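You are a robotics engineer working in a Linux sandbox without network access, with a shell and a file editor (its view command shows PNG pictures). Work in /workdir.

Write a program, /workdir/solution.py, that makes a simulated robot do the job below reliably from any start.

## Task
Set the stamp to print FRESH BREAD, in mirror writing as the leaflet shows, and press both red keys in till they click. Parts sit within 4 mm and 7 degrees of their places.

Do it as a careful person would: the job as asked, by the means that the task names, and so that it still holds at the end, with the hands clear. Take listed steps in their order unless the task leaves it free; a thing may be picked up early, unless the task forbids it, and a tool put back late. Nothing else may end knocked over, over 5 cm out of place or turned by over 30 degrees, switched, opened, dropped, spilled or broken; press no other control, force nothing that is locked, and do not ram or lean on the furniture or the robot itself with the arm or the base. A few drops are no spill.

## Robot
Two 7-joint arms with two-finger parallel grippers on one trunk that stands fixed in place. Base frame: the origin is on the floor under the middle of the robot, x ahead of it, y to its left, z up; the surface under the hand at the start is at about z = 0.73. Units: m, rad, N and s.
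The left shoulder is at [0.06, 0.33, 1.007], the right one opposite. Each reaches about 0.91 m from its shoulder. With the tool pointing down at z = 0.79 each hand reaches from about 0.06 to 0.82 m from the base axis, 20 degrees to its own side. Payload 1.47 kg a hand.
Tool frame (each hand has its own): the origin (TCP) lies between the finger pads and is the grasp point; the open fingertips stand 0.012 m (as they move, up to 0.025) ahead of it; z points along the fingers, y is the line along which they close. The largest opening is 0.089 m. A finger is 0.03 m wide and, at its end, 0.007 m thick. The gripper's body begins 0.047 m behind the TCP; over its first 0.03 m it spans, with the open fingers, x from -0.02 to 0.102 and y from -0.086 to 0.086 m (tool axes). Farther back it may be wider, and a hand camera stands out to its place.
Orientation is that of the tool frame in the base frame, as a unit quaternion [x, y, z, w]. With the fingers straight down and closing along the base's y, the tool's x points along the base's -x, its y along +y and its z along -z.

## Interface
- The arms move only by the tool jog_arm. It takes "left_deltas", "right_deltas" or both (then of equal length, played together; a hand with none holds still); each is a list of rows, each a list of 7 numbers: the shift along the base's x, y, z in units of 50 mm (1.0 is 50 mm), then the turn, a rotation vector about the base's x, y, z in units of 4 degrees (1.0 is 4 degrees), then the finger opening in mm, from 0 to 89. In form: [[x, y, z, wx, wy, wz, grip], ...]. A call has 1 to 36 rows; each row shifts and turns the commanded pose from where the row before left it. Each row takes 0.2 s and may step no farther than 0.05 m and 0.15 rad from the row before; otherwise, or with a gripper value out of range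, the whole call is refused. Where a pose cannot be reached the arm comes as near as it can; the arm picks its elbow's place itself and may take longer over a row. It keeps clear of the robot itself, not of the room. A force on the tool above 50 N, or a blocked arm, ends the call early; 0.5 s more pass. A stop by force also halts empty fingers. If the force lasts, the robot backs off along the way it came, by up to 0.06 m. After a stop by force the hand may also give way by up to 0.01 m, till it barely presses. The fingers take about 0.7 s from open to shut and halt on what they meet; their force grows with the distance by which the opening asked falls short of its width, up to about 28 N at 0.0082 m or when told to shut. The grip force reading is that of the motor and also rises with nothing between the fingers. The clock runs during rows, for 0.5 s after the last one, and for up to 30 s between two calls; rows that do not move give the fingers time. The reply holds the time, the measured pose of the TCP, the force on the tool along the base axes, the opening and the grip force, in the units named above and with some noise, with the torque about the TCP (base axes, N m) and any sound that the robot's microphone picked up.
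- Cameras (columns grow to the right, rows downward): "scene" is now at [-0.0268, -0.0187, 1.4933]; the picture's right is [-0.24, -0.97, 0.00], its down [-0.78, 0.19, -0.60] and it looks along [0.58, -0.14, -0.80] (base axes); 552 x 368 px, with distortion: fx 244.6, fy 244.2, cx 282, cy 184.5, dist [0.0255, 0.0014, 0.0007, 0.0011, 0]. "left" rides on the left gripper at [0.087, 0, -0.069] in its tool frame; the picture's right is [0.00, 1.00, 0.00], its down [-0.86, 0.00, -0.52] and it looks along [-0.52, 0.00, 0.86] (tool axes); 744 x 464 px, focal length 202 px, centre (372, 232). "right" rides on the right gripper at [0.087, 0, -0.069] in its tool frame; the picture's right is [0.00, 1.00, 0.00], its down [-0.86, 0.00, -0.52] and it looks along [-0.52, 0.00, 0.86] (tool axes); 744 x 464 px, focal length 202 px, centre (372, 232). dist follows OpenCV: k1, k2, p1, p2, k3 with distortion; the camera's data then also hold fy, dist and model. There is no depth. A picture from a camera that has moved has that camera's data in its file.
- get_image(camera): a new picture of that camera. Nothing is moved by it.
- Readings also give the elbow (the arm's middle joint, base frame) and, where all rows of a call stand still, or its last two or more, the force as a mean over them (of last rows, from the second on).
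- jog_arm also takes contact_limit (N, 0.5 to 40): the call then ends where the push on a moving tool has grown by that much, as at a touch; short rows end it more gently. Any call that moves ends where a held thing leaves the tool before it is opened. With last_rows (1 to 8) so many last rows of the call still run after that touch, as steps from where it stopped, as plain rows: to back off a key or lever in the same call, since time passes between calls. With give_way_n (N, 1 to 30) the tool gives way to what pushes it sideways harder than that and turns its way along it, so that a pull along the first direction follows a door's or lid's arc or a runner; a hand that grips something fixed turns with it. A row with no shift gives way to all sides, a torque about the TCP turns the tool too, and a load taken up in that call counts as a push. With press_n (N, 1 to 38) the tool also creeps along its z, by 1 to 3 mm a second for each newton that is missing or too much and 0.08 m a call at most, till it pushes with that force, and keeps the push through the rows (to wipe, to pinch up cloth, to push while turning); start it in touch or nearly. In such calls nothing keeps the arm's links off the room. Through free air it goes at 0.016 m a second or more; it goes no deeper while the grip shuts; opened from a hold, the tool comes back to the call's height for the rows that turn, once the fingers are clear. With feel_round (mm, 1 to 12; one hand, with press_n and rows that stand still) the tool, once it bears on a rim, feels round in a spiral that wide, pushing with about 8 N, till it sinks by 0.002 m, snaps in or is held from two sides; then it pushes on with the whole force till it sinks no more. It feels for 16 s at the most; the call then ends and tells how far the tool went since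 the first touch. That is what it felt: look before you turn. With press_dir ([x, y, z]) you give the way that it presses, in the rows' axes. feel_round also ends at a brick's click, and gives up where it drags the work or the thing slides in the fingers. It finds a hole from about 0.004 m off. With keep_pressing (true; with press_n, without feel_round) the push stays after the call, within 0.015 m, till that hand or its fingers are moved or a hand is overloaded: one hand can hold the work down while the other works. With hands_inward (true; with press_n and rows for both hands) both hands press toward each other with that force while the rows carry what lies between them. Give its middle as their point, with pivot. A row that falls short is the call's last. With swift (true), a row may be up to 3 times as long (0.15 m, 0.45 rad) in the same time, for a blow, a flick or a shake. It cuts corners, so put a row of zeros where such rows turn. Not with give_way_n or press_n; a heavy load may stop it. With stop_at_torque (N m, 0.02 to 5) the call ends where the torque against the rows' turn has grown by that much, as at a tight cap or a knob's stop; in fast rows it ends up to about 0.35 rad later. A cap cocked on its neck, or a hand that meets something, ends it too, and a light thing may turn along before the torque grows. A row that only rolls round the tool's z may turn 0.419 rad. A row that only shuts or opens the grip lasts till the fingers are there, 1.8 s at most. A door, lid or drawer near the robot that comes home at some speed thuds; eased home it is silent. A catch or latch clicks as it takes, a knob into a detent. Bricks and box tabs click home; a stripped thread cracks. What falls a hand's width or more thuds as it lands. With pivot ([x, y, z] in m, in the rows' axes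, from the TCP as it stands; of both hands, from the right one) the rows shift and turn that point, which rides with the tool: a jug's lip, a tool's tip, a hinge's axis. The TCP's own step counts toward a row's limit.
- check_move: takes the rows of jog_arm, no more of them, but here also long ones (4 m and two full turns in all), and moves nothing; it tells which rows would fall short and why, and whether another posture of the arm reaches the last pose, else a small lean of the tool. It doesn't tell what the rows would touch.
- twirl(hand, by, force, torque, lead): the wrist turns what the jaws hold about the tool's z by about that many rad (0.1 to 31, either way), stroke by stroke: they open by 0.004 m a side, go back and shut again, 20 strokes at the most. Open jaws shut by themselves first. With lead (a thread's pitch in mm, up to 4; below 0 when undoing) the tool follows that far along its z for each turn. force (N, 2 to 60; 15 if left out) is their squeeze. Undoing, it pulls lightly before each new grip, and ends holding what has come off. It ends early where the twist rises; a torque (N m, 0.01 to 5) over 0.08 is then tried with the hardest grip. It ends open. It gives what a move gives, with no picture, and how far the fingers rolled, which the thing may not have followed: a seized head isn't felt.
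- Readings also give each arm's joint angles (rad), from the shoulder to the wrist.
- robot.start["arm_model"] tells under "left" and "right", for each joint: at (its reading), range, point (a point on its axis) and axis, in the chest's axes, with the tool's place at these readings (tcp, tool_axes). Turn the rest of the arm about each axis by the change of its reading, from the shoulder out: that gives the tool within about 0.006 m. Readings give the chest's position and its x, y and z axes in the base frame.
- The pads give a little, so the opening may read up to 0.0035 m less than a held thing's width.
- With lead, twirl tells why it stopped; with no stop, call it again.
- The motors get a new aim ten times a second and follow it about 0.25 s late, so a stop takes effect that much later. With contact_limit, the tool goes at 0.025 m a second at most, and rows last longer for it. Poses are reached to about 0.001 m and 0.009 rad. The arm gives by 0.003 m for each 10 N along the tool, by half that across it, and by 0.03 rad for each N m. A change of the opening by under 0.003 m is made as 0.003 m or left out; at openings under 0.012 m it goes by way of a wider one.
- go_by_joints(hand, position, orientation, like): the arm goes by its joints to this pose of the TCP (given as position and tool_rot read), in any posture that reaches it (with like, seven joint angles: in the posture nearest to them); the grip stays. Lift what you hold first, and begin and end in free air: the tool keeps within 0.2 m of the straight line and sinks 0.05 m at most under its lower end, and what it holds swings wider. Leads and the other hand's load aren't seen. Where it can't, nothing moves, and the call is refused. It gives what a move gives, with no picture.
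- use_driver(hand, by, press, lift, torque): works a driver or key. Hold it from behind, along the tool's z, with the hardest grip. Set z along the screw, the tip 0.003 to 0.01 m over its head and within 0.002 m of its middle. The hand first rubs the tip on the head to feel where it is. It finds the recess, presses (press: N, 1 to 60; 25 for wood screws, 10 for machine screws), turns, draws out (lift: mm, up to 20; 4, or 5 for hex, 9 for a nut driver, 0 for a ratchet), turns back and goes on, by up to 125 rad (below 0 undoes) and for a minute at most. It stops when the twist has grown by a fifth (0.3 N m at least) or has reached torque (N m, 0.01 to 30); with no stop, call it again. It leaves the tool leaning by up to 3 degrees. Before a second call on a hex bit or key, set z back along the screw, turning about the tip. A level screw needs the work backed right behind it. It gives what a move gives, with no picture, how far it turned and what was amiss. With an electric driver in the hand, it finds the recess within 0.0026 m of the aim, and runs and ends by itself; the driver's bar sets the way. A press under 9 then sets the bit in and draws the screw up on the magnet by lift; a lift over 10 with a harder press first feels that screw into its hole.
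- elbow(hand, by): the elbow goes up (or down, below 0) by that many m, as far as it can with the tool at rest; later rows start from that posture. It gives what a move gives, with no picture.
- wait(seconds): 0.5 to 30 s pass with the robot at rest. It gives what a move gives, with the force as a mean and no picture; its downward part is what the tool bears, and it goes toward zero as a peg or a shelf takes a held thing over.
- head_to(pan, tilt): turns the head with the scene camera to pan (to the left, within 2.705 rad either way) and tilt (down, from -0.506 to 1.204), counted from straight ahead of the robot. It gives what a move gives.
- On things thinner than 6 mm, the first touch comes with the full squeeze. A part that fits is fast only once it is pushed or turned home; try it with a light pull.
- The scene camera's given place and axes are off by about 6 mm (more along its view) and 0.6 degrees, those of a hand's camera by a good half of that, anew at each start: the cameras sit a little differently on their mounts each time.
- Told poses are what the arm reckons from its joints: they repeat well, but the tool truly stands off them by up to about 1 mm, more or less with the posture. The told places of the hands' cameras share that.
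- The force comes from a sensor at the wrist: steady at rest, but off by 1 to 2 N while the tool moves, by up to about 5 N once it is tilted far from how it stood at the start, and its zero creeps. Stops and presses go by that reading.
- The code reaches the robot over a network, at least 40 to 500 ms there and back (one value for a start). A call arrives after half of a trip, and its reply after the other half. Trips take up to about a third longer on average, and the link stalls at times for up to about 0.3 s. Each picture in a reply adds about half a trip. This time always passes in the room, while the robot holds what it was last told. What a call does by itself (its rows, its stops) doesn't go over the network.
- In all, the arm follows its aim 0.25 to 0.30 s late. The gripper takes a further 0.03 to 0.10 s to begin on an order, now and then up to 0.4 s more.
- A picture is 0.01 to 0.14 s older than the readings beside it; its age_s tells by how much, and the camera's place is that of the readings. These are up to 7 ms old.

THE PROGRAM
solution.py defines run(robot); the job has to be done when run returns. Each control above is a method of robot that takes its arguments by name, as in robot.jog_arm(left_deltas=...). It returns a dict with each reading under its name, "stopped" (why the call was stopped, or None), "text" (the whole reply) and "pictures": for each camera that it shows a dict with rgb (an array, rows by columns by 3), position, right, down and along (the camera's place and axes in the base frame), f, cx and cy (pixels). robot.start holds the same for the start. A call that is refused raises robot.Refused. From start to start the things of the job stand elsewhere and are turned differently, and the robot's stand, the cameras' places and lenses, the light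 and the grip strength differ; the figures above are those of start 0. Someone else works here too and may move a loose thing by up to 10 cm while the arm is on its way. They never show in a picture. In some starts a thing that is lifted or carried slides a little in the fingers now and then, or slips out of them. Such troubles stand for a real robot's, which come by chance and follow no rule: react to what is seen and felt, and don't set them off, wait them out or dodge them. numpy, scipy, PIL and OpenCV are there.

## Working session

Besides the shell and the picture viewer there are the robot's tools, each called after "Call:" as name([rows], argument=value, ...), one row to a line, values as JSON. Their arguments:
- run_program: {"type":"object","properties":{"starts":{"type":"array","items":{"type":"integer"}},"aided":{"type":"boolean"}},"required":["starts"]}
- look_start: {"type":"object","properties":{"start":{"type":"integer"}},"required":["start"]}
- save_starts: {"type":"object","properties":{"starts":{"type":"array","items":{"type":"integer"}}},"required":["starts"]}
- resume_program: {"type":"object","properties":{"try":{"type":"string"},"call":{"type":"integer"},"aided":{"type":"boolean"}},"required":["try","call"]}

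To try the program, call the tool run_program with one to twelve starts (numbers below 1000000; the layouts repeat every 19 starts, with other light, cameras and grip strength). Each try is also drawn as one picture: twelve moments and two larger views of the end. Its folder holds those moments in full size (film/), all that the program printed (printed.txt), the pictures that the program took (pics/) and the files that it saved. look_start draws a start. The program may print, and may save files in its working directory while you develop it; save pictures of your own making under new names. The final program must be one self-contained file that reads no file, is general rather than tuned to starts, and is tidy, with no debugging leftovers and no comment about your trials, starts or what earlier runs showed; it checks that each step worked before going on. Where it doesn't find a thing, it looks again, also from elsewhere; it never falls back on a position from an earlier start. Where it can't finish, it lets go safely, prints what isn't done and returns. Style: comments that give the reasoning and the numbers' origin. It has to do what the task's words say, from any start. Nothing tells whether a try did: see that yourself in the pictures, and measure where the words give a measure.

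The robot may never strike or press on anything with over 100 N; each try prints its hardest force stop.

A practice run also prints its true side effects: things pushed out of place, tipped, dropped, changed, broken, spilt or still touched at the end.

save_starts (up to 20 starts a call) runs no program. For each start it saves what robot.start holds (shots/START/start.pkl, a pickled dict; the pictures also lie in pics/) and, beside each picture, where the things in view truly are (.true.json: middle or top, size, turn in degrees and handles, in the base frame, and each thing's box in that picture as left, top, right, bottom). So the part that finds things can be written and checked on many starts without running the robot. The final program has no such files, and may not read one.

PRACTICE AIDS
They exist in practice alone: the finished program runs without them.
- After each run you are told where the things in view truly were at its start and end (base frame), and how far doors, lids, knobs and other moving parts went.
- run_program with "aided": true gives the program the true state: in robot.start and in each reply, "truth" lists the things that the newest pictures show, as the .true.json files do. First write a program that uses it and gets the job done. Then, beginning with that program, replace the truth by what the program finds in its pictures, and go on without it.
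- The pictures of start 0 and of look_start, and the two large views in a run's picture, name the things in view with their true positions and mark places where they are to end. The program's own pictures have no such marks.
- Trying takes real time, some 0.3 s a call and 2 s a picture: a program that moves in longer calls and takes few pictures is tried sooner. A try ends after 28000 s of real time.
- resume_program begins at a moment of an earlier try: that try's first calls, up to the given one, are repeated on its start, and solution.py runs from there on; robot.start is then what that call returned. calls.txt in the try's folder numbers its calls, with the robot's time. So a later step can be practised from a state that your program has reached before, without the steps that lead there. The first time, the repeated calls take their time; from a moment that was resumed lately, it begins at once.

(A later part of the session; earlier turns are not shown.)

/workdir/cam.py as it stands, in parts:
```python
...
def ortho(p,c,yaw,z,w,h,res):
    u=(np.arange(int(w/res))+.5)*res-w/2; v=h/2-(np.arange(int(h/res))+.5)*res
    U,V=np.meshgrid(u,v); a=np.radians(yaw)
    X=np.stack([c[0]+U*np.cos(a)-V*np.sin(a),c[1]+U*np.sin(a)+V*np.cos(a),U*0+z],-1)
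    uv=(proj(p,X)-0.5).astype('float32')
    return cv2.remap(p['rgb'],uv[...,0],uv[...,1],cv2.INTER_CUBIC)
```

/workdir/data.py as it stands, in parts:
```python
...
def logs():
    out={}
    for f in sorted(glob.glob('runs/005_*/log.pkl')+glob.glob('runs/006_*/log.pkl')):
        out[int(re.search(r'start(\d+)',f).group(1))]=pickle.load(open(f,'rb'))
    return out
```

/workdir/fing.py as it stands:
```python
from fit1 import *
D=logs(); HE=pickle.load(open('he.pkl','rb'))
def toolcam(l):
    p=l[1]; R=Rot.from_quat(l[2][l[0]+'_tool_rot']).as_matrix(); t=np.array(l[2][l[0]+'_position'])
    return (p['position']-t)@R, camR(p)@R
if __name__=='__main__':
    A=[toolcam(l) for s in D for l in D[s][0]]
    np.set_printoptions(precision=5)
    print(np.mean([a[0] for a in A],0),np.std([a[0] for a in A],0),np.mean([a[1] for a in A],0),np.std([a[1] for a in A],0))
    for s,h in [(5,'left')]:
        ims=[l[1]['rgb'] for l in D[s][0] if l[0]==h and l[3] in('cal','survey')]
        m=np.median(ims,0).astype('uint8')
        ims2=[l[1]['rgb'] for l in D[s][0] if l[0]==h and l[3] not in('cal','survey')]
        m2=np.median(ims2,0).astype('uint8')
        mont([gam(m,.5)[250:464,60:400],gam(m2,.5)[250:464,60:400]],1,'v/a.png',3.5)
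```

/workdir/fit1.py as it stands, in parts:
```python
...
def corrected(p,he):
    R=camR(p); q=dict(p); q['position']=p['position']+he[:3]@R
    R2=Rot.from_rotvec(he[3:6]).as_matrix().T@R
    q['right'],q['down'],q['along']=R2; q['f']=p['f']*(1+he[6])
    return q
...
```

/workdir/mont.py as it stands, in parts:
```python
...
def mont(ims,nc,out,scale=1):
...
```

```bash
cd /workdir; ls; cat ik.py; cat head.py | sed -n 1,400p | tail -80; cat cam.py mont.py data.py
```

```text
cam.py
data.py
fing.pkl
fing.py
fing2.py
fit0.py
fit1.py
he.pkl
he0.npy
head.py
ik.py
kin.py
mont.py
pics
room.py
runs
shots
solution.py
start0
truth_all.txt
v
import numpy as np
from scipy.spatial.transform import Rotation
def rot(axis, a):
    a = np.asarray(a, float); c, s = np.cos(a), np.sin(a)
    i, j = {'x': (1, 2), 'y': (2, 0), 'z': (0, 1)}[axis]
    R = np.zeros(a.shape + (3, 3)); R[..., 3 - i - j, 3 - i - j] = 1
    R[..., i, i] = R[..., j, j] = c; R[..., j, i] = s; R[..., i, j] = -s
    return R
UPPER = np.array([.0525, 0, .293]); FORE = np.array([-.0775, 0, .3425]); WRIST = np.array([-.076, 0, .2468])
LO=np.array([-3.054,-2.02,-3.054,-.05,-3.054,-1.658,-3.054]);HI=np.array([3.054,2.059,3.054,3.159,3.054,3.106,3.054])
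class Arm:
    def __init__(s,h):
        s.side = 1 if h=='left' else -1
        s.S = np.array([.06, .33*s.side, 1.007]); s.sign=np.array([-s.side,1]*3+[-s.side])
    def fk(s,q):
        t=np.asarray(q)*s.sign
        R3=rot('z',t[...,0])@rot('y',t[...,1])@rot('z',t[...,2]); E=s.S+R3@UPPER
        R4=R3@rot('y',t[...,3]); W=E+R4@FORE
        R6=R4@rot('z',t[...,4])@rot('y',t[...,5])
        return W+R6@WRIST, R6@rot('z',t[...,6]+np.pi), E, W
    def ik(s,p,R,t5=np.radians(np.arange(-120,121,6.))):
        d=(p-s.S)@R; rho=np.hypot(d[0],d[1]); az=np.arctan2(d[1],d[0])
        lu,lf=np.linalg.norm(UPPER),np.linalg.norm(FORE); bend=np.arctan2(UPPER[0],UPPER[2])-np.arctan2(FORE[0],FORE[2])
        psi=np.zeros_like(t5)
        for _ in range(8):
            v=np.stack([-rho*np.cos(psi),rho*np.sin(psi),d[2]+0*psi],-1)-WRIST
            c=((v**2).sum(-1)-lu**2-lf**2)/(2*lu*lf)
            q4=bend+np.arccos(np.clip(c,-1,1))
            v4=UPPER@rot('y',q4)+FORE
            psi=np.arcsin(np.clip(-v4[:,0]*np.sin(t5)/rho,-1,1))
        t7=-psi-az
        q6=np.arctan2(v4[:,0]*np.cos(t5),v4[:,2])-np.arctan2(v[:,0],v[:,2])
        R3=R@rot('z',-t7-np.pi)@rot('y',-q6)@rot('z',-t5)@rot('y',-q4)
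        out=[]
        for k in (1,-1):
            q2=k*np.arccos(np.clip(R3[:,2,2],-1,1)); t1=np.arctan2(k*R3[:,1,2],k*R3[:,0,2]); t3=np.arctan2(k*R3[:,2,1],-k*R3[:,2,0])
            out.append(np.stack([t1,q2,t3,q4,t5,q6,t7],-1))
        q=((np.concatenate(out)+np.pi)%(2*np.pi)-np.pi)*s.sign
        P,Rr,E,W=s.fk(q)
        ok=(np.linalg.norm(P-p,axis=1)<1e-3)&(np.abs(Rr-R).max((1,2))<5e-3)&((q>LO+.12)&(q<HI-.12)).all(1)&(q[:,3]>.62)
        return q[ok],E[ok],W[ok]
    def best(s,p,R):
        q,E,W=s.ik(np.asarray(p,float),R)
        if not len(q): return None
        c=q[:,2]**2+.3*q[:,4]**2+.1*q[:,0]**2+(100*np.maximum(0,E[:,1]-.36) if s.side>0 else 0)
        return q[c.argmin()]
def down(yaw,lean=0):
    return rot('z',np.radians(yaw))@rot('y',np.radians(180-lean))
if __name__=='__main__':
    import pickle,time
    np.set_printoptions(precision=3,suppress=True)
    st=pickle.load(open('shots/0/start.pkl','rb'))
    for h in ('left','right'):
        a=Arm(h); p,R,E,W=a.fk(st[h+'_joint angles']); print(p,st[h+'_position'],E,st[h+'_elbow'])
        t=time.time(); q,E,W=a.ik(p,R); print(time.time()-t,len(q),q[np.abs(q-st[h+'_joint angles']).sum(1).argmin()],st[h+'_joint angles'])
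        for yaw in range(0,360,45): print(yaw,a.best([.6,0,.8],down(yaw)),a.best([.6,0,.8],down(yaw,31)))
import numpy as np
from scipy.spatial.transform import Rotation
def rot(axis, a):
    a = np.asarray(a, float); c, s = np.cos(a), np.sin(a)
    i, j = {'x': (1, 2), 'y': (2, 0), 'z': (0, 1)}[axis]
    R = np.zeros(a.shape + (3, 3)); R[..., 3 - i - j, 3 - i - j] = 1
    R[..., i, i] = R[..., j, j] = c; R[..., j, i] = s; R[..., i, j] = -s
    return R
UPPER = np.array([.0525, 0, .293]); FORE = np.array([-.0775, 0, .3425]); WRIST = np.array([-.076, 0, .2468])
LO=np.array([-3.054,-2.02,-3.054,-.05,-3.054,-1.658,-3.054]);HI=np.array([3.054,2.059,3.054,3.159,3.054,3.106,3.054])
class Arm:
    def __init__(s,h):
        s.side = 1 if h=='left' else -1
        s.S = np.array([.06, .33*s.side, 1.007]); s.sign=np.array([-s.side,1]*3+[-s.side])
    def fk(s,q):
        t=np.asarray(q)*s.sign
        R3=rot('z',t[...,0])@rot('y',t[...,1])@rot('z',t[...,2]); E=s.S+R3@UPPER
        R4=R3@rot('y',t[...,3]); W=E+R4@FORE
        R6=R4@rot('z',t[...,4])@rot('y',t[...,5])
        return W+R6@WRIST, R6@rot('z',t[...,6]+np.pi), E, W
    def ik(s,p,R,t5=np.radians(np.arange(-120,121,6.))):
        d=(p-s.S)@R; rho=np.hypot(d[0],d[1]); az=np.arctan2(d[1],d[0])
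        lu,lf=np.linalg.norm(UPPER),np.linalg.norm(FORE); bend=np.arctan2(UPPER[0],UPPER[2])-np.arctan2(FORE[0],FORE[2])
        psi=np.zeros_like(t5)
        for _ in range(8):
            v=np.stack([-rho*np.cos(psi),rho*np.sin(psi),d[2]+0*psi],-1)-WRIST
            c=((v**2).sum(-1)-lu**2-lf**2)/(2*lu*lf)
            q4=bend+np.arccos(np.clip(c,-1,1))
            v4=UPPER@rot('y',q4)+FORE
            psi=np.arcsin(np.clip(-v4[:,0]*np.sin(t5)/rho,-1,1))
        t7=-psi-az
        q6=np.arctan2(v4[:,0]*np.cos(t5),v4[:,2])-np.arctan2(v[:,0],v[:,2])
        R3=R@rot('z',-t7-np.pi)@rot('y',-q6)@rot('z',-t5)@rot('y',-q4)
        out=[]
        for k in (1,-1):
            q2=k*np.arccos(np.clip(R3[:,2,2],-1,1)); t1=np.arctan2(k*R3[:,1,2],k*R3[:,0,2]); t3=np.arctan2(k*R3[:,2,1],-k*R3[:,2,0])
            out.append(np.stack([t1,q2,t3,q4,t5,q6,t7],-1))
        q=((np.concatenate(out)+np.pi)%(2*np.pi)-np.pi)*s.sign
        P,Rr,E,W=s.fk(q)
        ok=(np.linalg.norm(P-p,axis=1)<1e-3)&(np.abs(Rr-R).max((1,2))<5e-3)&((q>LO+.12)&(q<HI-.12)).all(1)&(q[:,3]>.62)
        return q[ok],E[ok],W[ok]
    def best(s,p,R):
        q,E,W=s.ik(np.asarray(p,float),R)
        if not len(q): return None
        c=q[:,2]**2+.3*q[:,4]**2+.1*q[:,0]**2+(100*np.maximum(0,E[:,1]-.36) if s.side>0 else 0)
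        return q[c.argmin()]
def down(yaw,lean=0):
    return rot('z',np.radians(yaw))@rot('y',np.radians(180-lean))

import pickle
class B:
    def __init__(s,robot):
        s.r=robot; s.last=robot.start; s.log=[]; s.arm={h:Arm(h) for h in ('left','right')}
    def go(s,h,p,R):
        q=s.arm[h].best(p,R)
        if q is None: print('no ik',h,p); return False
        q0=np.array(s.last[h+'_joint angles']); t0=s.last['time']
        path=s.arm[h].fk(q0+np.linspace(0,1,20)[:,None]*(q-q0))
        try: s.last=s.r.go_by_joints(hand=h,position=[float(x) for x in p],orientation=[float(x) for x in Rotation.from_matrix(R).as_quat()],like=[float(x) for x in q])
        except s.r.Refused as e: print('refused',h,p,e); return False
        print('go',h,np.round(p,3),'err',np.round((np.array(s.last[h+'_position'])-p)*1e3,1),'dq',np.round(np.array(s.last[h+'_joint angles'])-q,2),s.last['stopped'],'dt',round(s.last['time']-t0,1),'max dq',np.abs(q-q0).max().round(1),'minz',path[0][:,2].min().round(3))
        return True
    def jog(s,h,p,R,g=89,step=.04,still=1,**kw):
        p0=np.array(s.last[h+'_position']); R0=Rotation.from_quat(s.last[h+'_tool_rot']).as_matrix()
        d=np.array(p)-p0; w=Rotation.from_matrix(R@R0.T).as_rotvec()
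        n=int(max(1,np.ceil(np.linalg.norm(d)/step),np.ceil(np.linalg.norm(w)/.13)))
        row=list(d/n/.05)+list(np.degrees(w)/n/4)+[g]
        s.last=s.r.jog_arm(**{h+'_deltas':[row]*n+[[0]*6+[g]]*still},**kw)
        return s.last
    def pic(s,h,tag=None):
        r=s.r.get_image(camera=h)
        s.log.append((h,r['pictures'][h],{k:v for k,v in s.last.items() if k not in('pictures','arm_model')},tag))
        return r
import numpy as np, cv2
def camR(p): return np.array([p['right'],p['down'],p['along']],float)
def proj(p,X):
    c=(np.asarray(X)-p['position'])@camR(p).T
    return np.stack([p['f']*c[...,0]/c[...,2]+p['cx'],p['f']*c[...,1]/c[...,2]+p['cy']],-1)
def ray(p,uv):
    uv=np.asarray(uv,float)
    d=np.stack([(uv[...,0]-p['cx'])/p['f'],(uv[...,1]-p['cy'])/p['f'],np.ones(uv.shape[:-1])],-1)@camR(p)
    return d
def onplane(p,uv,z):
    d=ray(p,uv); return p['position']+d*((z-p['position'][2])/d[...,2])[...,None]
def ortho(p,c,yaw,z,w,h,res):
    u=(np.arange(int(w/res))+.5)*res-w/2; v=h/2-(np.arange(int(h/res))+.5)*res
    U,V=np.meshgrid(u,v); a=np.radians(yaw)
    X=np.stack([c[0]+U*np.cos(a)-V*np.sin(a),c[1]+U*np.sin(a)+V*np.cos(a),U*0+z],-1)
    uv=(proj(p,X)-0.5).astype('float32')
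    return cv2.remap(p['rgb'],uv[...,0],uv[...,1],cv2.INTER_CUBIC)
import cv2,numpy as np
def gam(i,g=0.7): return (255*(i/255.)**g).astype('uint8')
def mont(ims,nc,out,scale=1):
    ims=list(ims)
    H=max(i.shape[0] for i in ims);W=max(i.shape[1] for i in ims)
    ims=[cv2.copyMakeBorder(i if i.ndim==3 else cv2.cvtColor(i,cv2.COLOR_GRAY2RGB),0,H-i.shape[0],0,W-i.shape[1],0) for i in ims]
    while len(ims)%nc: ims.append(ims[0]*0)
    m=np.vstack([np.hstack(ims[r:r+nc]) for r in range(0,len(ims),nc)])
    if scale!=1: m=cv2.resize(m,None,fx=scale,fy=scale,interpolation=cv2.INTER_CUBIC if scale>1 else cv2.INTER_AREA)
    cv2.imwrite(out,m[...,::-1])
import pickle,glob,re
def logs():
    out={}
    for f in sorted(glob.glob('runs/005_*/log.pkl')+glob.glob('runs/006_*/log.pkl')):
        out[int(re.search(r'start(\d+)',f).group(1))]=pickle.load(open(f,'rb'))
    return out
```

```bash
cd /workdir; cat fit1.py; cat fing2.py; cat solution.py | tail -90; head -40 truth_all.txt
```

```text
import pickle,numpy as np,cv2
from scipy.optimize import least_squares
from scipy.spatial.transform import Rotation as Rot
from scipy.ndimage import map_coordinates,gaussian_filter
from cam import *;from mont import *;from data import *
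np.set_printoptions(precision=2,suppress=True,linewidth=160)
def corrected(p,he):
    R=camR(p); q=dict(p); q['position']=p['position']+he[:3]@R
    R2=Rot.from_rotvec(he[3:6]).as_matrix().T@R
    q['right'],q['down'],q['along']=R2; q['f']=p['f']*(1+he[6])
    return q
def edges():
    yi,yo,xg,xr,xro,yr,zr,zg=.0105,.0415,-.0689,.0689,.0787,.052,.768,.768; E=[]
    for s in (1,-1):
        E.append(((-.06,s*yi,zg),(.06,s*yi,zg),(0,-s,0),'B'))
        E.append(((-.06,s*yo,zg),(.06,s*yo,zg),(0,s,0),'B'))
        E.append(((xg,s*.014,zg),(xg,s*.038,zg),(-1,0,0),'B'))
        E.append(((xr,s*.014,zr),(xr,s*.038,zr),(1,0,0),'R'))
        E.append(((.072,s*yr,zr),(.077,s*yr,zr),(0,-s,0),'C'))
    E.append(((xro,-.045,zr),(xro,.045,zr),(-1,0,0),'C'))
    X=[];N=[];C=[];I=[]
    for k,(a,b,n,c) in enumerate(E):
        m=[30,30,8,8,3][k%5] if k<10 else 24
        for t in np.linspace(0,1,m): X.append(np.array(a)*(1-t)+np.array(b)*t);N.append(n);C.append(c);I.append(k)
    return np.array(X),np.array(N,float),np.array(C),np.array(I)
X,N,C,I=edges()
def world(X,pose,vec=False):
    R=Rot.from_euler('z',pose[2]).as_matrix(); return X@R.T+(0 if vec else np.array([pose[0],pose[1],0]))
def ba(P,st,free_f=False):
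  x=np.r_[st['centre'][:2],np.radians(st['yaw']),np.zeros(7)]
  for it,rng in enumerate([12,8,4,3,2,2]):
    obs=[]
    for k,p in enumerate(P):
        q=corrected(p,x[3:]); f=p['rgb'].astype(float)
        ch={'B':f[...,2],'R':f[...,0],'C':f[...,0]-f[...,2]}
        uv=proj(q,world(X,x)); un=proj(q,world(X+N*1e-3,x))-uv; ut=proj(q,world(X+np.cross(N,[0,0,1])*1e-3,x))-uv
        n=np.stack([ut[:,1],-ut[:,0]],1); n/=np.linalg.norm(n,axis=1)[:,None]; n*=np.sign((n*un).sum(1))[:,None]
        s=np.arange(-rng-1,rng+1.01,.25); pts=uv[:,None]+s[None,:,None]*n[:,None]-0.5
        prof=np.zeros(pts.shape[:2])
        for c in ch:
            g=gaussian_filter(ch[c],.7); prof[C==c]=map_coordinates(g,[pts[C==c][...,1],pts[C==c][...,0]],order=3,mode='nearest')
        g=np.gradient(prof,axis=1)*4; j=g[:,4:-4].argmax(1)+4; a=np.arange(len(j))
        off=s[j]+.25*np.clip(.5*(g[a,j-1]-g[a,j+1])/(g[a,j-1]-2*g[a,j]+g[a,j+1]-1e-9),-1,1)
        ok=(g[a,j]>3)&(np.abs(off)<rng-.1)&~((uv[:,1]>258)&(np.abs(uv[:,0]-372)>55))
        obs.append((ok,uv+off[:,None]*n,n))
    def res(x):
        r=[((proj(corrected(p,x[3:]),world(X,x))-m)*n).sum(1)[ok]/.3 for p,(ok,m,n) in zip(P,obs)]
        r.append(x[3:]/np.r_[[.003]*3,[.006]*3,.02 if free_f else 1e-5]); return np.concatenate(r)
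    s=least_squares(res,x,loss='soft_l1',x_scale=1e-3); x=s.x
  return x,np.median(np.abs(s.fun))*.3
if __name__=='__main__':
  D=logs(); HE={}
  for s,(L,T) in D.items():
    st=[t for t in T if 'stamp' in t['name']][0]
    for h in ('left','right'):
        P=[l[1] for l in L if l[0]==h and l[3]=='cal']
        if not P: continue
        x,e=ba(P,st); HE[s,h]=x; x2,e2=ba(P,st,True)
        print(s,h,(x[:2]-st['centre'][:2])*1e3,round(np.degrees(x[2])-st['yaw'],2),x[3:6]*1e3,np.degrees(x[6:9]),round(e,2),'| f%',round(x2[9]*100,2),round(e2,2))
  pickle.dump(HE,open('he.pkl','wb'))
from fing import *
import sys
from scipy.sparse import lil_matrix
np.set_printoptions(precision=2,suppress=True,linewidth=160)
for s in (0,5):
    for h in ('left','right'):
        A=[toolcam(l) for l in D[s][0] if l[0]==h]
        print(s,h,np.mean([a[0] for a in A],0)*1e3,np.std([a[0] for a in A],0)*1e3,np.degrees(Rot.from_matrix(np.mean([a[1] for a in A],0)@np.array([[0,1,0],[-.85592,0,-.51711],[-.51711,0,.85592]]).T).as_rotvec()))
def tcam(s,h):
    A=[toolcam(l) for l in D[s][0] if l[0]==h]
    R=Rot.from_matrix(np.mean([a[1] for a in A],0)).as_matrix()
    return dict(position=np.mean([a[0] for a in A],0),right=R[0],down=R[1],along=R[2],f=201.7,cx=372.,cy=232.)
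def med(s,h): return np.median([l[1]['rgb'] for l in D[s][0] if l[0]==h and l[3] in('cal','survey')],0).mean(2)
segs=[((786,108),(811,192),1,-.0444),((809,230),(726,436),1,-.0444),((736,82),(764,82),0,.016),((720,94),(681,157),0,.016),((655,186),(558,334),0,.011),((395,466),(195,586),0,.011),((134,642),(96,705),0,.011),
      ((580,543),(500,562),0,.03),((480,569),(400,607),0,.03),((380,618),(320,664),0,.03)]
c=corrected(tcam(5,'left'),HE[5,'left'][3:])
E=[]
for a,b,ax,v in segs:
    e=[]
    for p in (a,b):
        d=ray(c,np.array(p)/3.5+[60,250]); e.append(c['position']+d*(v-c['position'][ax])/d[ax])
    E.append(e)
E=np.array(E); 
bright=np.array([1,1,1,-1,-1,-1,-1,-1,-1,-1]) # +1: bright on the left of a->b in the picture
for k in range(len(E)):
    if bright[k]<0: E[k]=E[k][::-1].copy()
def pts(E,m=8):
    M=E[:,::-1]*[1,-1,1]; A=np.concatenate([E,M]); t=np.linspace(0,1,m)[None,:,None]
    return (A[:,:1]*(1-t)+A[:,1:]*t).reshape(-1,3),np.repeat(A[:,1]-A[:,0],m,0)
def search(g,cam,X,T,rng):
    uv=proj(cam,X); t=proj(cam,X+T*.01)-uv; n=np.stack([t[:,1],-t[:,0]],1); n/=np.linalg.norm(n,axis=1)[:,None]
    s=np.arange(-rng-1,rng+1.01,.25); p=uv[:,None]+s[None,:,None]*n[:,None]-.5
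    prof=map_coordinates(g,[p[...,1],p[...,0]],order=3,mode='nearest'); G=np.gradient(prof,axis=1)*4
    j=G[:,4:-4].argmax(1)+4; a=np.arange(len(j)); off=s[j]+.25*np.clip(.5*(G[a,j-1]-G[a,j+1])/(G[a,j-1]-2*G[a,j]+G[a,j+1]-1e-9),-1,1)
    return (G[a,j]>3)&(np.abs(off)<rng-.1)&(uv[:,1]<460),uv+off[:,None]*n,n
K=list(HE); G={k:gaussian_filter(med(*k),.7) for k in K}; TC={k:tcam(*k) for k in K}
# stamp information per camera, as Gaussian prior on he
def stampprior(k):
    P=[l[1] for l in D[k[0]][0] if l[0]==k[1] and l[3]=='cal']; x0=HE[k]; J=[]
    from fit1 import X as SX
    for i in range(9):
        d=np.zeros(10); d[i]=1e-5
        J.append(np.concatenate([(proj(corrected(p,(x0+d)[3:]),world(SX[::20],x0+d))-proj(corrected(p,x0[3:]),world(SX[::20],x0))).ravel()/1e-5/.5 for p in P]))
    J=np.array(J).T; H=J.T@J; Hs=H[3:,3:]-H[3:,:3]@np.linalg.solve(H[:3,:3],H[:3,3:])
    w,V=np.linalg.eigh(Hs); return (V*np.sqrt(np.maximum(w,0))).T
SP={k:stampprior(k) for k in K}
SIG=np.r_[[.004]*3,[.006]*3]
def solo(k,E,x,rngs,prior):
    X,T=pts(E)
    for rng in rngs:
        ok,m,n=search(G[k],corrected(TC[k],np.r_[x[:6],0]),X,T,rng)
        f=lambda x:np.r_[(((proj(corrected(TC[k],np.r_[x[:6],0]),X)-m)*n).sum(1)+x[6])[ok]/.3,x[:6]/SIG,x[6]/.3,SP[k]@(x[:6]-HE[k][3:9])*prior]
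        s=least_squares(f,x,loss='soft_l1',x_scale=np.r_[[1e-3]*6,.3]); x=s.x
    return x,np.median(np.abs(s.fun[:ok.sum()]))*.3,ok.mean()
xs={k:solo(k,E,np.r_[HE[k][3:9],0],[6,3],1)[0] for k in K}
E0=E.copy()
for it in range(4):
    X,T=pts(E); ob={k:search(G[k],corrected(TC[k],np.r_[xs[k][:6],0]),X,T,[5,3,2,2][it]) for k in K}
    def f(v):
        Ev=v[:E.size].reshape(E.shape); X=pts(Ev)[0]; d=Ev-E0; t=E0[:,1]-E0[:,0]; t/=np.linalg.norm(t,axis=1)[:,None]
        r=[d.ravel()/.004,(d*t[:,None]).sum(2).ravel()/.0003,(d[:,0]-d[:,1]).ravel()/.001]
        for i,k in enumerate(K):
            x=v[E.size+7*i:E.size+7*i+7]; ok,m,n=ob[k]
            r+=[(((proj(corrected(TC[k],np.r_[x[:6],0]),X)-m)*n).sum(1)+x[6])[ok]/.3,x[:6]/SIG,[x[6]/.3],SP[k]@(x[:6]-HE[k][3:9])]
        return np.concatenate(r)
    v=np.r_[E.ravel(),np.concatenate([xs[k] for k in K])]
    s=least_squares(f,v,loss='soft_l1',x_scale=np.r_[[1e-3]*E.size,([1e-3]*6+[.3])*len(K)],max_nfev=25); v=s.x
    E=v[:E.size].reshape(E.shape); xs={k:v[E.size+7*i:E.size+7*i+7] for i,k in enumerate(K)}
print((E*1e3).reshape(-1,6))
for k in K:
    x,e,fr=solo(k,E,xs[k],[3,2],0); j=xs[k]
    tg=np.array([[0,0,.04],[0,0,.09]])
    def shift(a,b):
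        ca,cb=corrected(TC[k],np.r_[a[:6],0]),corrected(TC[k],np.r_[b[:6],0]); d=ray(cb,proj(ca,tg)); return ((cb['position']+d*((tg[:,2]-cb['position'][2])/d[:,2])[:,None]-tg)[:,:2]*1e3).ravel()
    print(k,j[:3]*1e3,np.degrees(j[3:6]),'solo-joint',(x-j)[:3]*1e3,np.degrees((x-j)[3:6]),'b',round(x[6],2),round(e,2),round(fr,2),'vs stampBA',shift(x,HE[k][3:9]))
pickle.dump((E,xs),open('fing.pkl','wb'))
        t=np.asarray(q)*s.sign
        R3=rot('z',t[...,0])@rot('y',t[...,1])@rot('z',t[...,2]); E=s.S+R3@UPPER
        R4=R3@rot('y',t[...,3]); W=E+R4@FORE
        R6=R4@rot('z',t[...,4])@rot('y',t[...,5])
        return W+R6@WRIST, R6@rot('z',t[...,6]+np.pi), E, W
    def ik(s,p,R,t5=np.radians(np.arange(-120,121,6.))):
        d=(p-s.S)@R; rho=np.hypot(d[0],d[1]); az=np.arctan2(d[1],d[0])
        lu,lf=np.linalg.norm(UPPER),np.linalg.norm(FORE); bend=np.arctan2(UPPER[0],UPPER[2])-np.arctan2(FORE[0],FORE[2])
        psi=np.zeros_like(t5)
        for _ in range(8):
            v=np.stack([-rho*np.cos(psi),rho*np.sin(psi),d[2]+0*psi],-1)-WRIST
            c=((v**2).sum(-1)-lu**2-lf**2)/(2*lu*lf)
            q4=bend+np.arccos(np.clip(c,-1,1))
            v4=UPPER@rot('y',q4)+FORE
            psi=np.arcsin(np.clip(-v4[:,0]*np.sin(t5)/rho,-1,1))
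        t7=-psi-az
        q6=np.arctan2(v4[:,0]*np.cos(t5),v4[:,2])-np.arctan2(v[:,0],v[:,2])
        R3=R@rot('z',-t7-np.pi)@rot('y',-q6)@rot('z',-t5)@rot('y',-q4)
        out=[]
        for k in (1,-1):
            q2=k*np.arccos(np.clip(R3[:,2,2],-1,1)); t1=np.arctan2(k*R3[:,1,2],k*R3[:,0,2]); t3=np.arctan2(k*R3[:,2,1],-k*R3[:,2,0])
            out.append(np.stack([t1,q2,t3,q4,t5,q6,t7],-1))
        q=((np.concatenate(out)+np.pi)%(2*np.pi)-np.pi)*s.sign
        P,Rr,E,W=s.fk(q)
        ok=(np.linalg.norm(P-p,axis=1)<1e-3)&(np.abs(Rr-R).max((1,2))<5e-3)&((q>LO+.12)&(q<HI-.12)).all(1)&(q[:,3]>.62)
        return q[ok],E[ok],W[ok]
    def best(s,p,R):
        q,E,W=s.ik(np.asarray(p,float),R)
        if not len(q): return None
        c=q[:,2]**2+.3*q[:,4]**2+.1*q[:,0]**2+(100*np.maximum(0,E[:,1]-.36) if s.side>0 else 0)
        return q[c.argmin()]
def down(yaw,lean=0):
    return rot('z',np.radians(yaw))@rot('y',np.radians(180-lean))

import pickle
class B:
    def __init__(s,robot):
        s.r=robot; s.last=robot.start; s.log=[]; s.arm={h:Arm(h) for h in ('left','right')}
    def go(s,h,p,R):
        q=s.arm[h].best(p,R)
        if q is None: print('no ik',h,p); return False
        q0=np.array(s.last[h+'_joint angles']); t0=s.last['time']
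        path=s.arm[h].fk(q0+np.linspace(0,1,20)[:,None]*(q-q0))
        try: s.last=s.r.go_by_joints(hand=h,position=[float(x) for x in p],orientation=[float(x) for x in Rotation.from_matrix(R).as_quat()],like=[float(x) for x in q])
        except s.r.Refused as e: print('refused',h,p,e); return False
        print('go',h,np.round(p,3),'err',np.round((np.array(s.last[h+'_position'])-p)*1e3,1),'dq',np.round(np.array(s.last[h+'_joint angles'])-q,2),s.last['stopped'],'dt',round(s.last['time']-t0,1),'max dq',np.abs(q-q0).max().round(1),'minz',path[0][:,2].min().round(3))
        return True
    def jog(s,h,p,R,g=89,step=.04,still=1,**kw):
        p0=np.array(s.last[h+'_position']); R0=Rotation.from_quat(s.last[h+'_tool_rot']).as_matrix()
        d=np.array(p)-p0; w=Rotation.from_matrix(R@R0.T).as_rotvec()
        n=int(max(1,np.ceil(np.linalg.norm(d)/step),np.ceil(np.linalg.norm(w)/.13)))
        row=list(d/n/.05)+list(np.degrees(w)/n/4)+[g]
        s.last=s.r.jog_arm(**{h+'_deltas':[row]*n+[[0]*6+[g]]*still},**kw)
        return s.last
    def pic(s,h,tag=None):
        r=s.r.get_image(camera=h)
        s.log.append((h,r['pictures'][h],{k:v for k,v in s.last.items() if k not in('pictures','arm_model')},tag))
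        return r

CAM=np.array([.087,0,-.069])
def run(robot):
    b=B(robot); T={}
    def note(r):
        for t in r.get('truth') or []: T[(t['name'],tuple(t['centre']))]=t
    note(robot.start)
    park={'left':[.36,.30,1.02],'right':[.36,-.30,1.02]}
    for h,sd in (('left',1),('right',-1)):
        b.go(h,park[h],down(180))
    for h,sd in (('left',1),('right',-1)):
        R=down(180,-31)
        for x in (.5,.72):
            b.go(h,np.array([x,sd*.22,.98])-R@CAM,R); note(b.pic(h,'survey'))
        b.go(h,park[h],down(180))
    st=[t for t in T.values() if 'stamp' in t['name']][0]
    rng=np.random.default_rng(1)
    for h,sd in (('left',1),('right',-1)):
        c=np.array(st['centre'])
        for yaw in (5,95,185,275):
            R=down(st['yaw']+yaw)
            if b.go(h,np.array([c[0],c[1],.85]),R): b.pic(h,'cal')
        b.jog(h,b.last[h+'_position'],Rotation.from_quat(b.last[h+'_tool_rot']).as_matrix(),46,still=4)
        for t in sorted(T.values(),key=lambda t:t['centre'][1]):
            if not ('letter' in t['name'] or 'key' in t['name']) or t['centre'][1]*sd<0 or (t['centre'][1]==0 and sd<0): continue
            c=np.array(t['centre']); far=np.linalg.norm(c[:2]-b.arm[h].S[:2])>.68
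            R=down(180+rng.uniform(-20,20),-rng.uniform(25,40)) if far else down(t['yaw']+180*rng.integers(2))
            if sd>0 and c[1]>.3: R=down(90)
            if b.go(h,np.array([c[0],c[1],.757])-R[:,2]*.075,R): b.pic(h,t)
        p=np.array(b.last[h+'_position']); b.jog(h,p+[0,0,.06],Rotation.from_quat(b.last[h+'_tool_rot']).as_matrix(),89)
        b.go(h,park[h],down(180))
    pickle.dump((b.log,list(T.values())),open('log.pkl','wb'))
--- 0 15
   letter a block [0.589, -0.471, 0.744] [0.024, 0.03, 0.027] -41.0 0 [0.73, 0.757] 
   letter b block [0.73, -0.055, 0.744] [0.024, 0.03, 0.027] 71.0 0 [0.73, 0.757] 
   letter d block [0.587, -0.235, 0.744] [0.024, 0.03, 0.027] -158.0 0 [0.73, 0.757] 
   letter e block [0.63, -0.398, 0.744] [0.024, 0.03, 0.027] 166.0 0 [0.73, 0.757] 
   letter e block [0.718, -0.004, 0.744] [0.024, 0.03, 0.027] -158.0 0 [0.73, 0.757] 
   letter f block [0.735, 0.129, 0.744] [0.024, 0.03, 0.027] -127.0 0 [0.73, 0.757] 
   letter h block [0.692, -0.378, 0.744] [0.024, 0.03, 0.027] 71.0 0 [0.73, 0.757] 
   letter n block [0.555, -0.302, 0.744] [0.024, 0.03, 0.027] -1.0 0 [0.73, 0.757] 
   letter p block [0.555, 0.184, 0.744] [0.024, 0.03, 0.027] -84.0 0 [0.73, 0.757] 
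   letter r block [0.506, -0.048, 0.744] [0.024, 0.03, 0.027] -49.0 0 [0.73, 0.757] 
   letter r block [0.4, 0.009, 0.744] [0.024, 0.03, 0.027] 153.0 0 [0.73, 0.757] 
   letter s block [0.668, -0.225, 0.744] [0.024, 0.03, 0.027] 133.0 0 [0.73, 0.757] 
   red lock key [0.407, -0.333, 0.738] [0.016, 0.029, 0.024] 175.0 90 [0.73, 0.746] 
   red lock key [0.544, 0.076, 0.738] [0.016, 0.029, 0.024] -150.0 90 [0.73, 0.746] 
   word stamp [0.609, -0.062, 0.749] [0.166, 0.112, 0.038] -87.0 0 [0.73, 0.768] 
--- 1 15
   letter a block [0.833, 0.071, 0.744] [0.024, 0.03, 0.027] -175.0 0 [0.73, 0.757] 
   letter b block [0.731, -0.137, 0.744] [0.024, 0.03, 0.027] 56.0 0 [0.73, 0.757] 
   letter d block [0.669, -0.242, 0.744] [0.024, 0.03, 0.027] -95.0 0 [0.73, 0.757] 
   letter e block [0.477, -0.096, 0.744] [0.024, 0.03, 0.027] 92.0 0 [0.73, 0.757] 
   letter e block [0.725, 0.234, 0.744] [0.024, 0.03, 0.027] 21.0 0 [0.73, 0.757] 
   letter f block [0.779, 0.23, 0.744] [0.024, 0.03, 0.027] -116.0 0 [0.73, 0.757] 
   letter h block [0.48, -0.259, 0.744] [0.024, 0.03, 0.027] 78.0 0 [0.73, 0.757] 
   letter n block [0.655, -0.152, 0.744] [0.024, 0.03, 0.027] -1.0 0 [0.73, 0.757] 
   letter p block [0.655, 0.334, 0.744] [0.024, 0.03, 0.027] -84.0 0 [0.73, 0.757] 
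   letter r block [0.737, 0.321, 0.744] [0.024, 0.03, 0.027] 36.0 0 [0.73, 0.757] 
   letter r block [0.627, 0.404, 0.744] [0.024, 0.03, 0.027] 53.0 0 [0.73, 0.757] 
   letter s block [0.773, 0.167, 0.744] [0.024, 0.03, 0.027] 63.0 0 [0.73, 0.757] 
   red lock key [0.772, -0.277, 0.738] [0.016, 0.029, 0.024] 65.0 90 [0.73, 0.746] 
   red lock key [0.642, 0.047, 0.738] [0.016, 0.029, 0.024] 127.0 90 [0.73, 0.746] 
   word stamp [0.573, 0.201, 0.749] [0.166, 0.112, 0.038] -18.0 0 [0.73, 0.768] 
--- 2 15
   letter a block [0.574, -0.351, 0.744] [0.024, 0.03, 0.027] -179.0 0 [0.73, 0.757] 
   letter b block [0.476, -0.037, 0.744] [0.024, 0.03, 0.027] -28.0 0 [0.73, 0.757] 
   letter d block [0.486, 0.088, 0.744] [0.024, 0.03, 0.027] 148.0 0 [0.73, 0.757] 
   letter e block [0.761, -0.287, 0.744] [0.024, 0.03, 0.027] 104.0 0 [0.73, 0.757] 
   letter e block [0.607, 0.22, 0.744] [0.024, 0.03, 0.027] 90.0 0 [0.73, 0.757] 
   letter f block [0.736, 0.013, 0.744] [0.024, 0.03, 0.027] 54.0 0 [0.73, 0.757] 
   letter h block [0.556, -0.039, 0.744] [0.024, 0.03, 0.027] -111.0 0 [0.73, 0.757] 
```

View /workdir/start0/pics/000_scene.png

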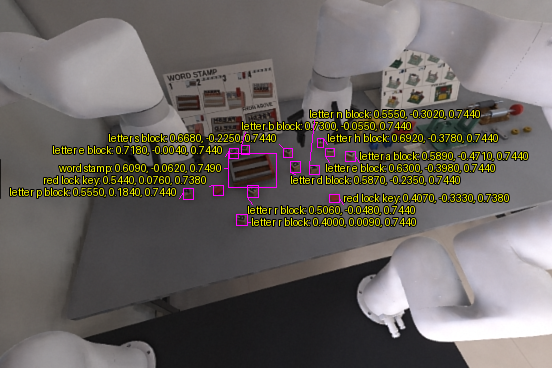

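```bash
cd /workdir; cat > /tmp/a.py <<'E'
import sys; sys.path.insert(0,'/workdir')
from data import *; from mont import *
D=logs()
L,T=D[0]
print([ (l[0],l[3] if isinstance(l[3],str) else l[3]['name']) for l in L])
print(T[0]); 
mont([l[1]['rgb'] for l in L if l[3]=='survey'],2,'v/a.png')
E
python3 /tmp/a.py
```

```text
[('left', 'survey'), ('left', 'survey'), ('right', 'survey'), ('right', 'survey'), ('left', 'cal'), ('left', 'cal'), ('left', 'cal'), ('left', 'cal'), ('left', 'letter r block'), ('left', 'red lock key'), ('left', 'letter f block'), ('left', 'letter p block'), ('right', 'cal'), ('right', 'cal'), ('right', 'cal'), ('right', 'cal'), ('right', 'letter a block'), ('right', 'letter e block'), ('right', 'letter h block'), ('right', 'red lock key'), ('right', 'letter n block'), ('right', 'letter d block'), ('right', 'letter s block'), ('right', 'letter b block'), ('right', 'letter r block'), ('right', 'letter e block')]
{'name': 'word stamp', 'centre': [0.609, -0.062, 0.749], 'size': [0.166, 0.112, 0.038], 'yaw': -87.0, 'tilt': 0, 'foot_top_z': [0.73, 0.768]}
```

View /workdir/v/a.png

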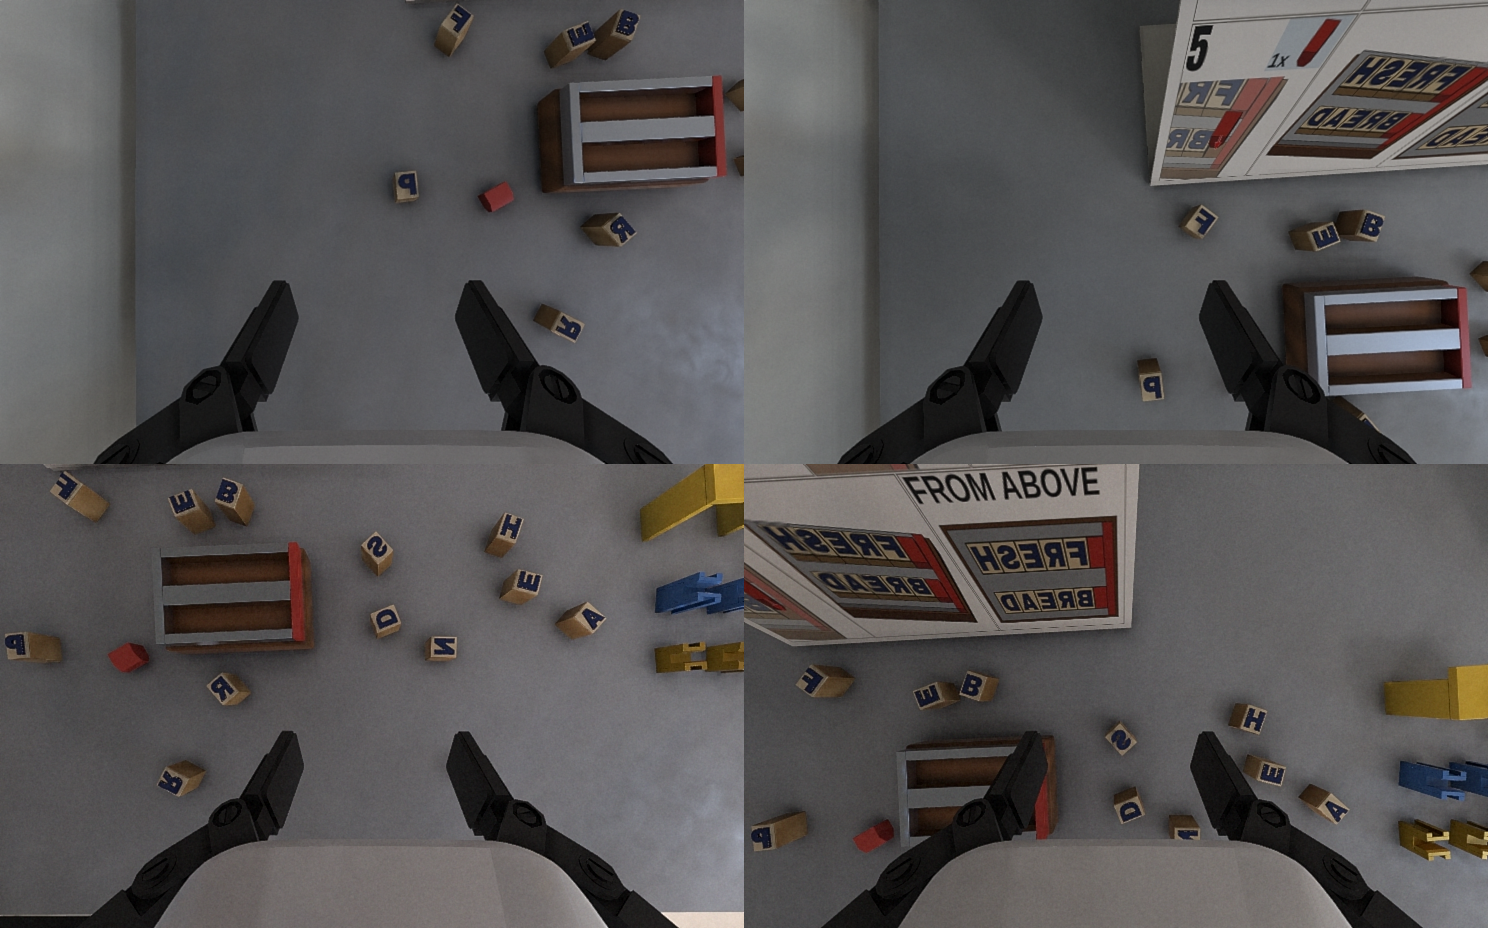

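```bash
cd /workdir; cat > gl0.py <<'E'
import pickle,numpy as np,cv2
from data import *; from mont import *; from cam import *; from fit1 import corrected
D=logs(); E,xs=pickle.load(open('fing.pkl','rb'))
ims={}
for s,(L,T) in D.items():
    for h,p,r,t in L:
        if isinstance(t,dict) and 'letter' in t['name'] and (s,h) in xs:
            q=corrected(p,np.r_[xs[s,h][:6],0])
            ims.setdefault(t['name'][7],[]).append(ortho(q,t['centre'],t['yaw'],.757,.032,.038,.00025))
rows=[]
for k in sorted(ims):
    v=ims[k][:11]; v+= [v[0]*0]*(11-len(v)); rows+=[gam(i) for i in v]
mont(rows,11,'v/a.png')
E
python3 gl0.py
```

```text
(no output)
```

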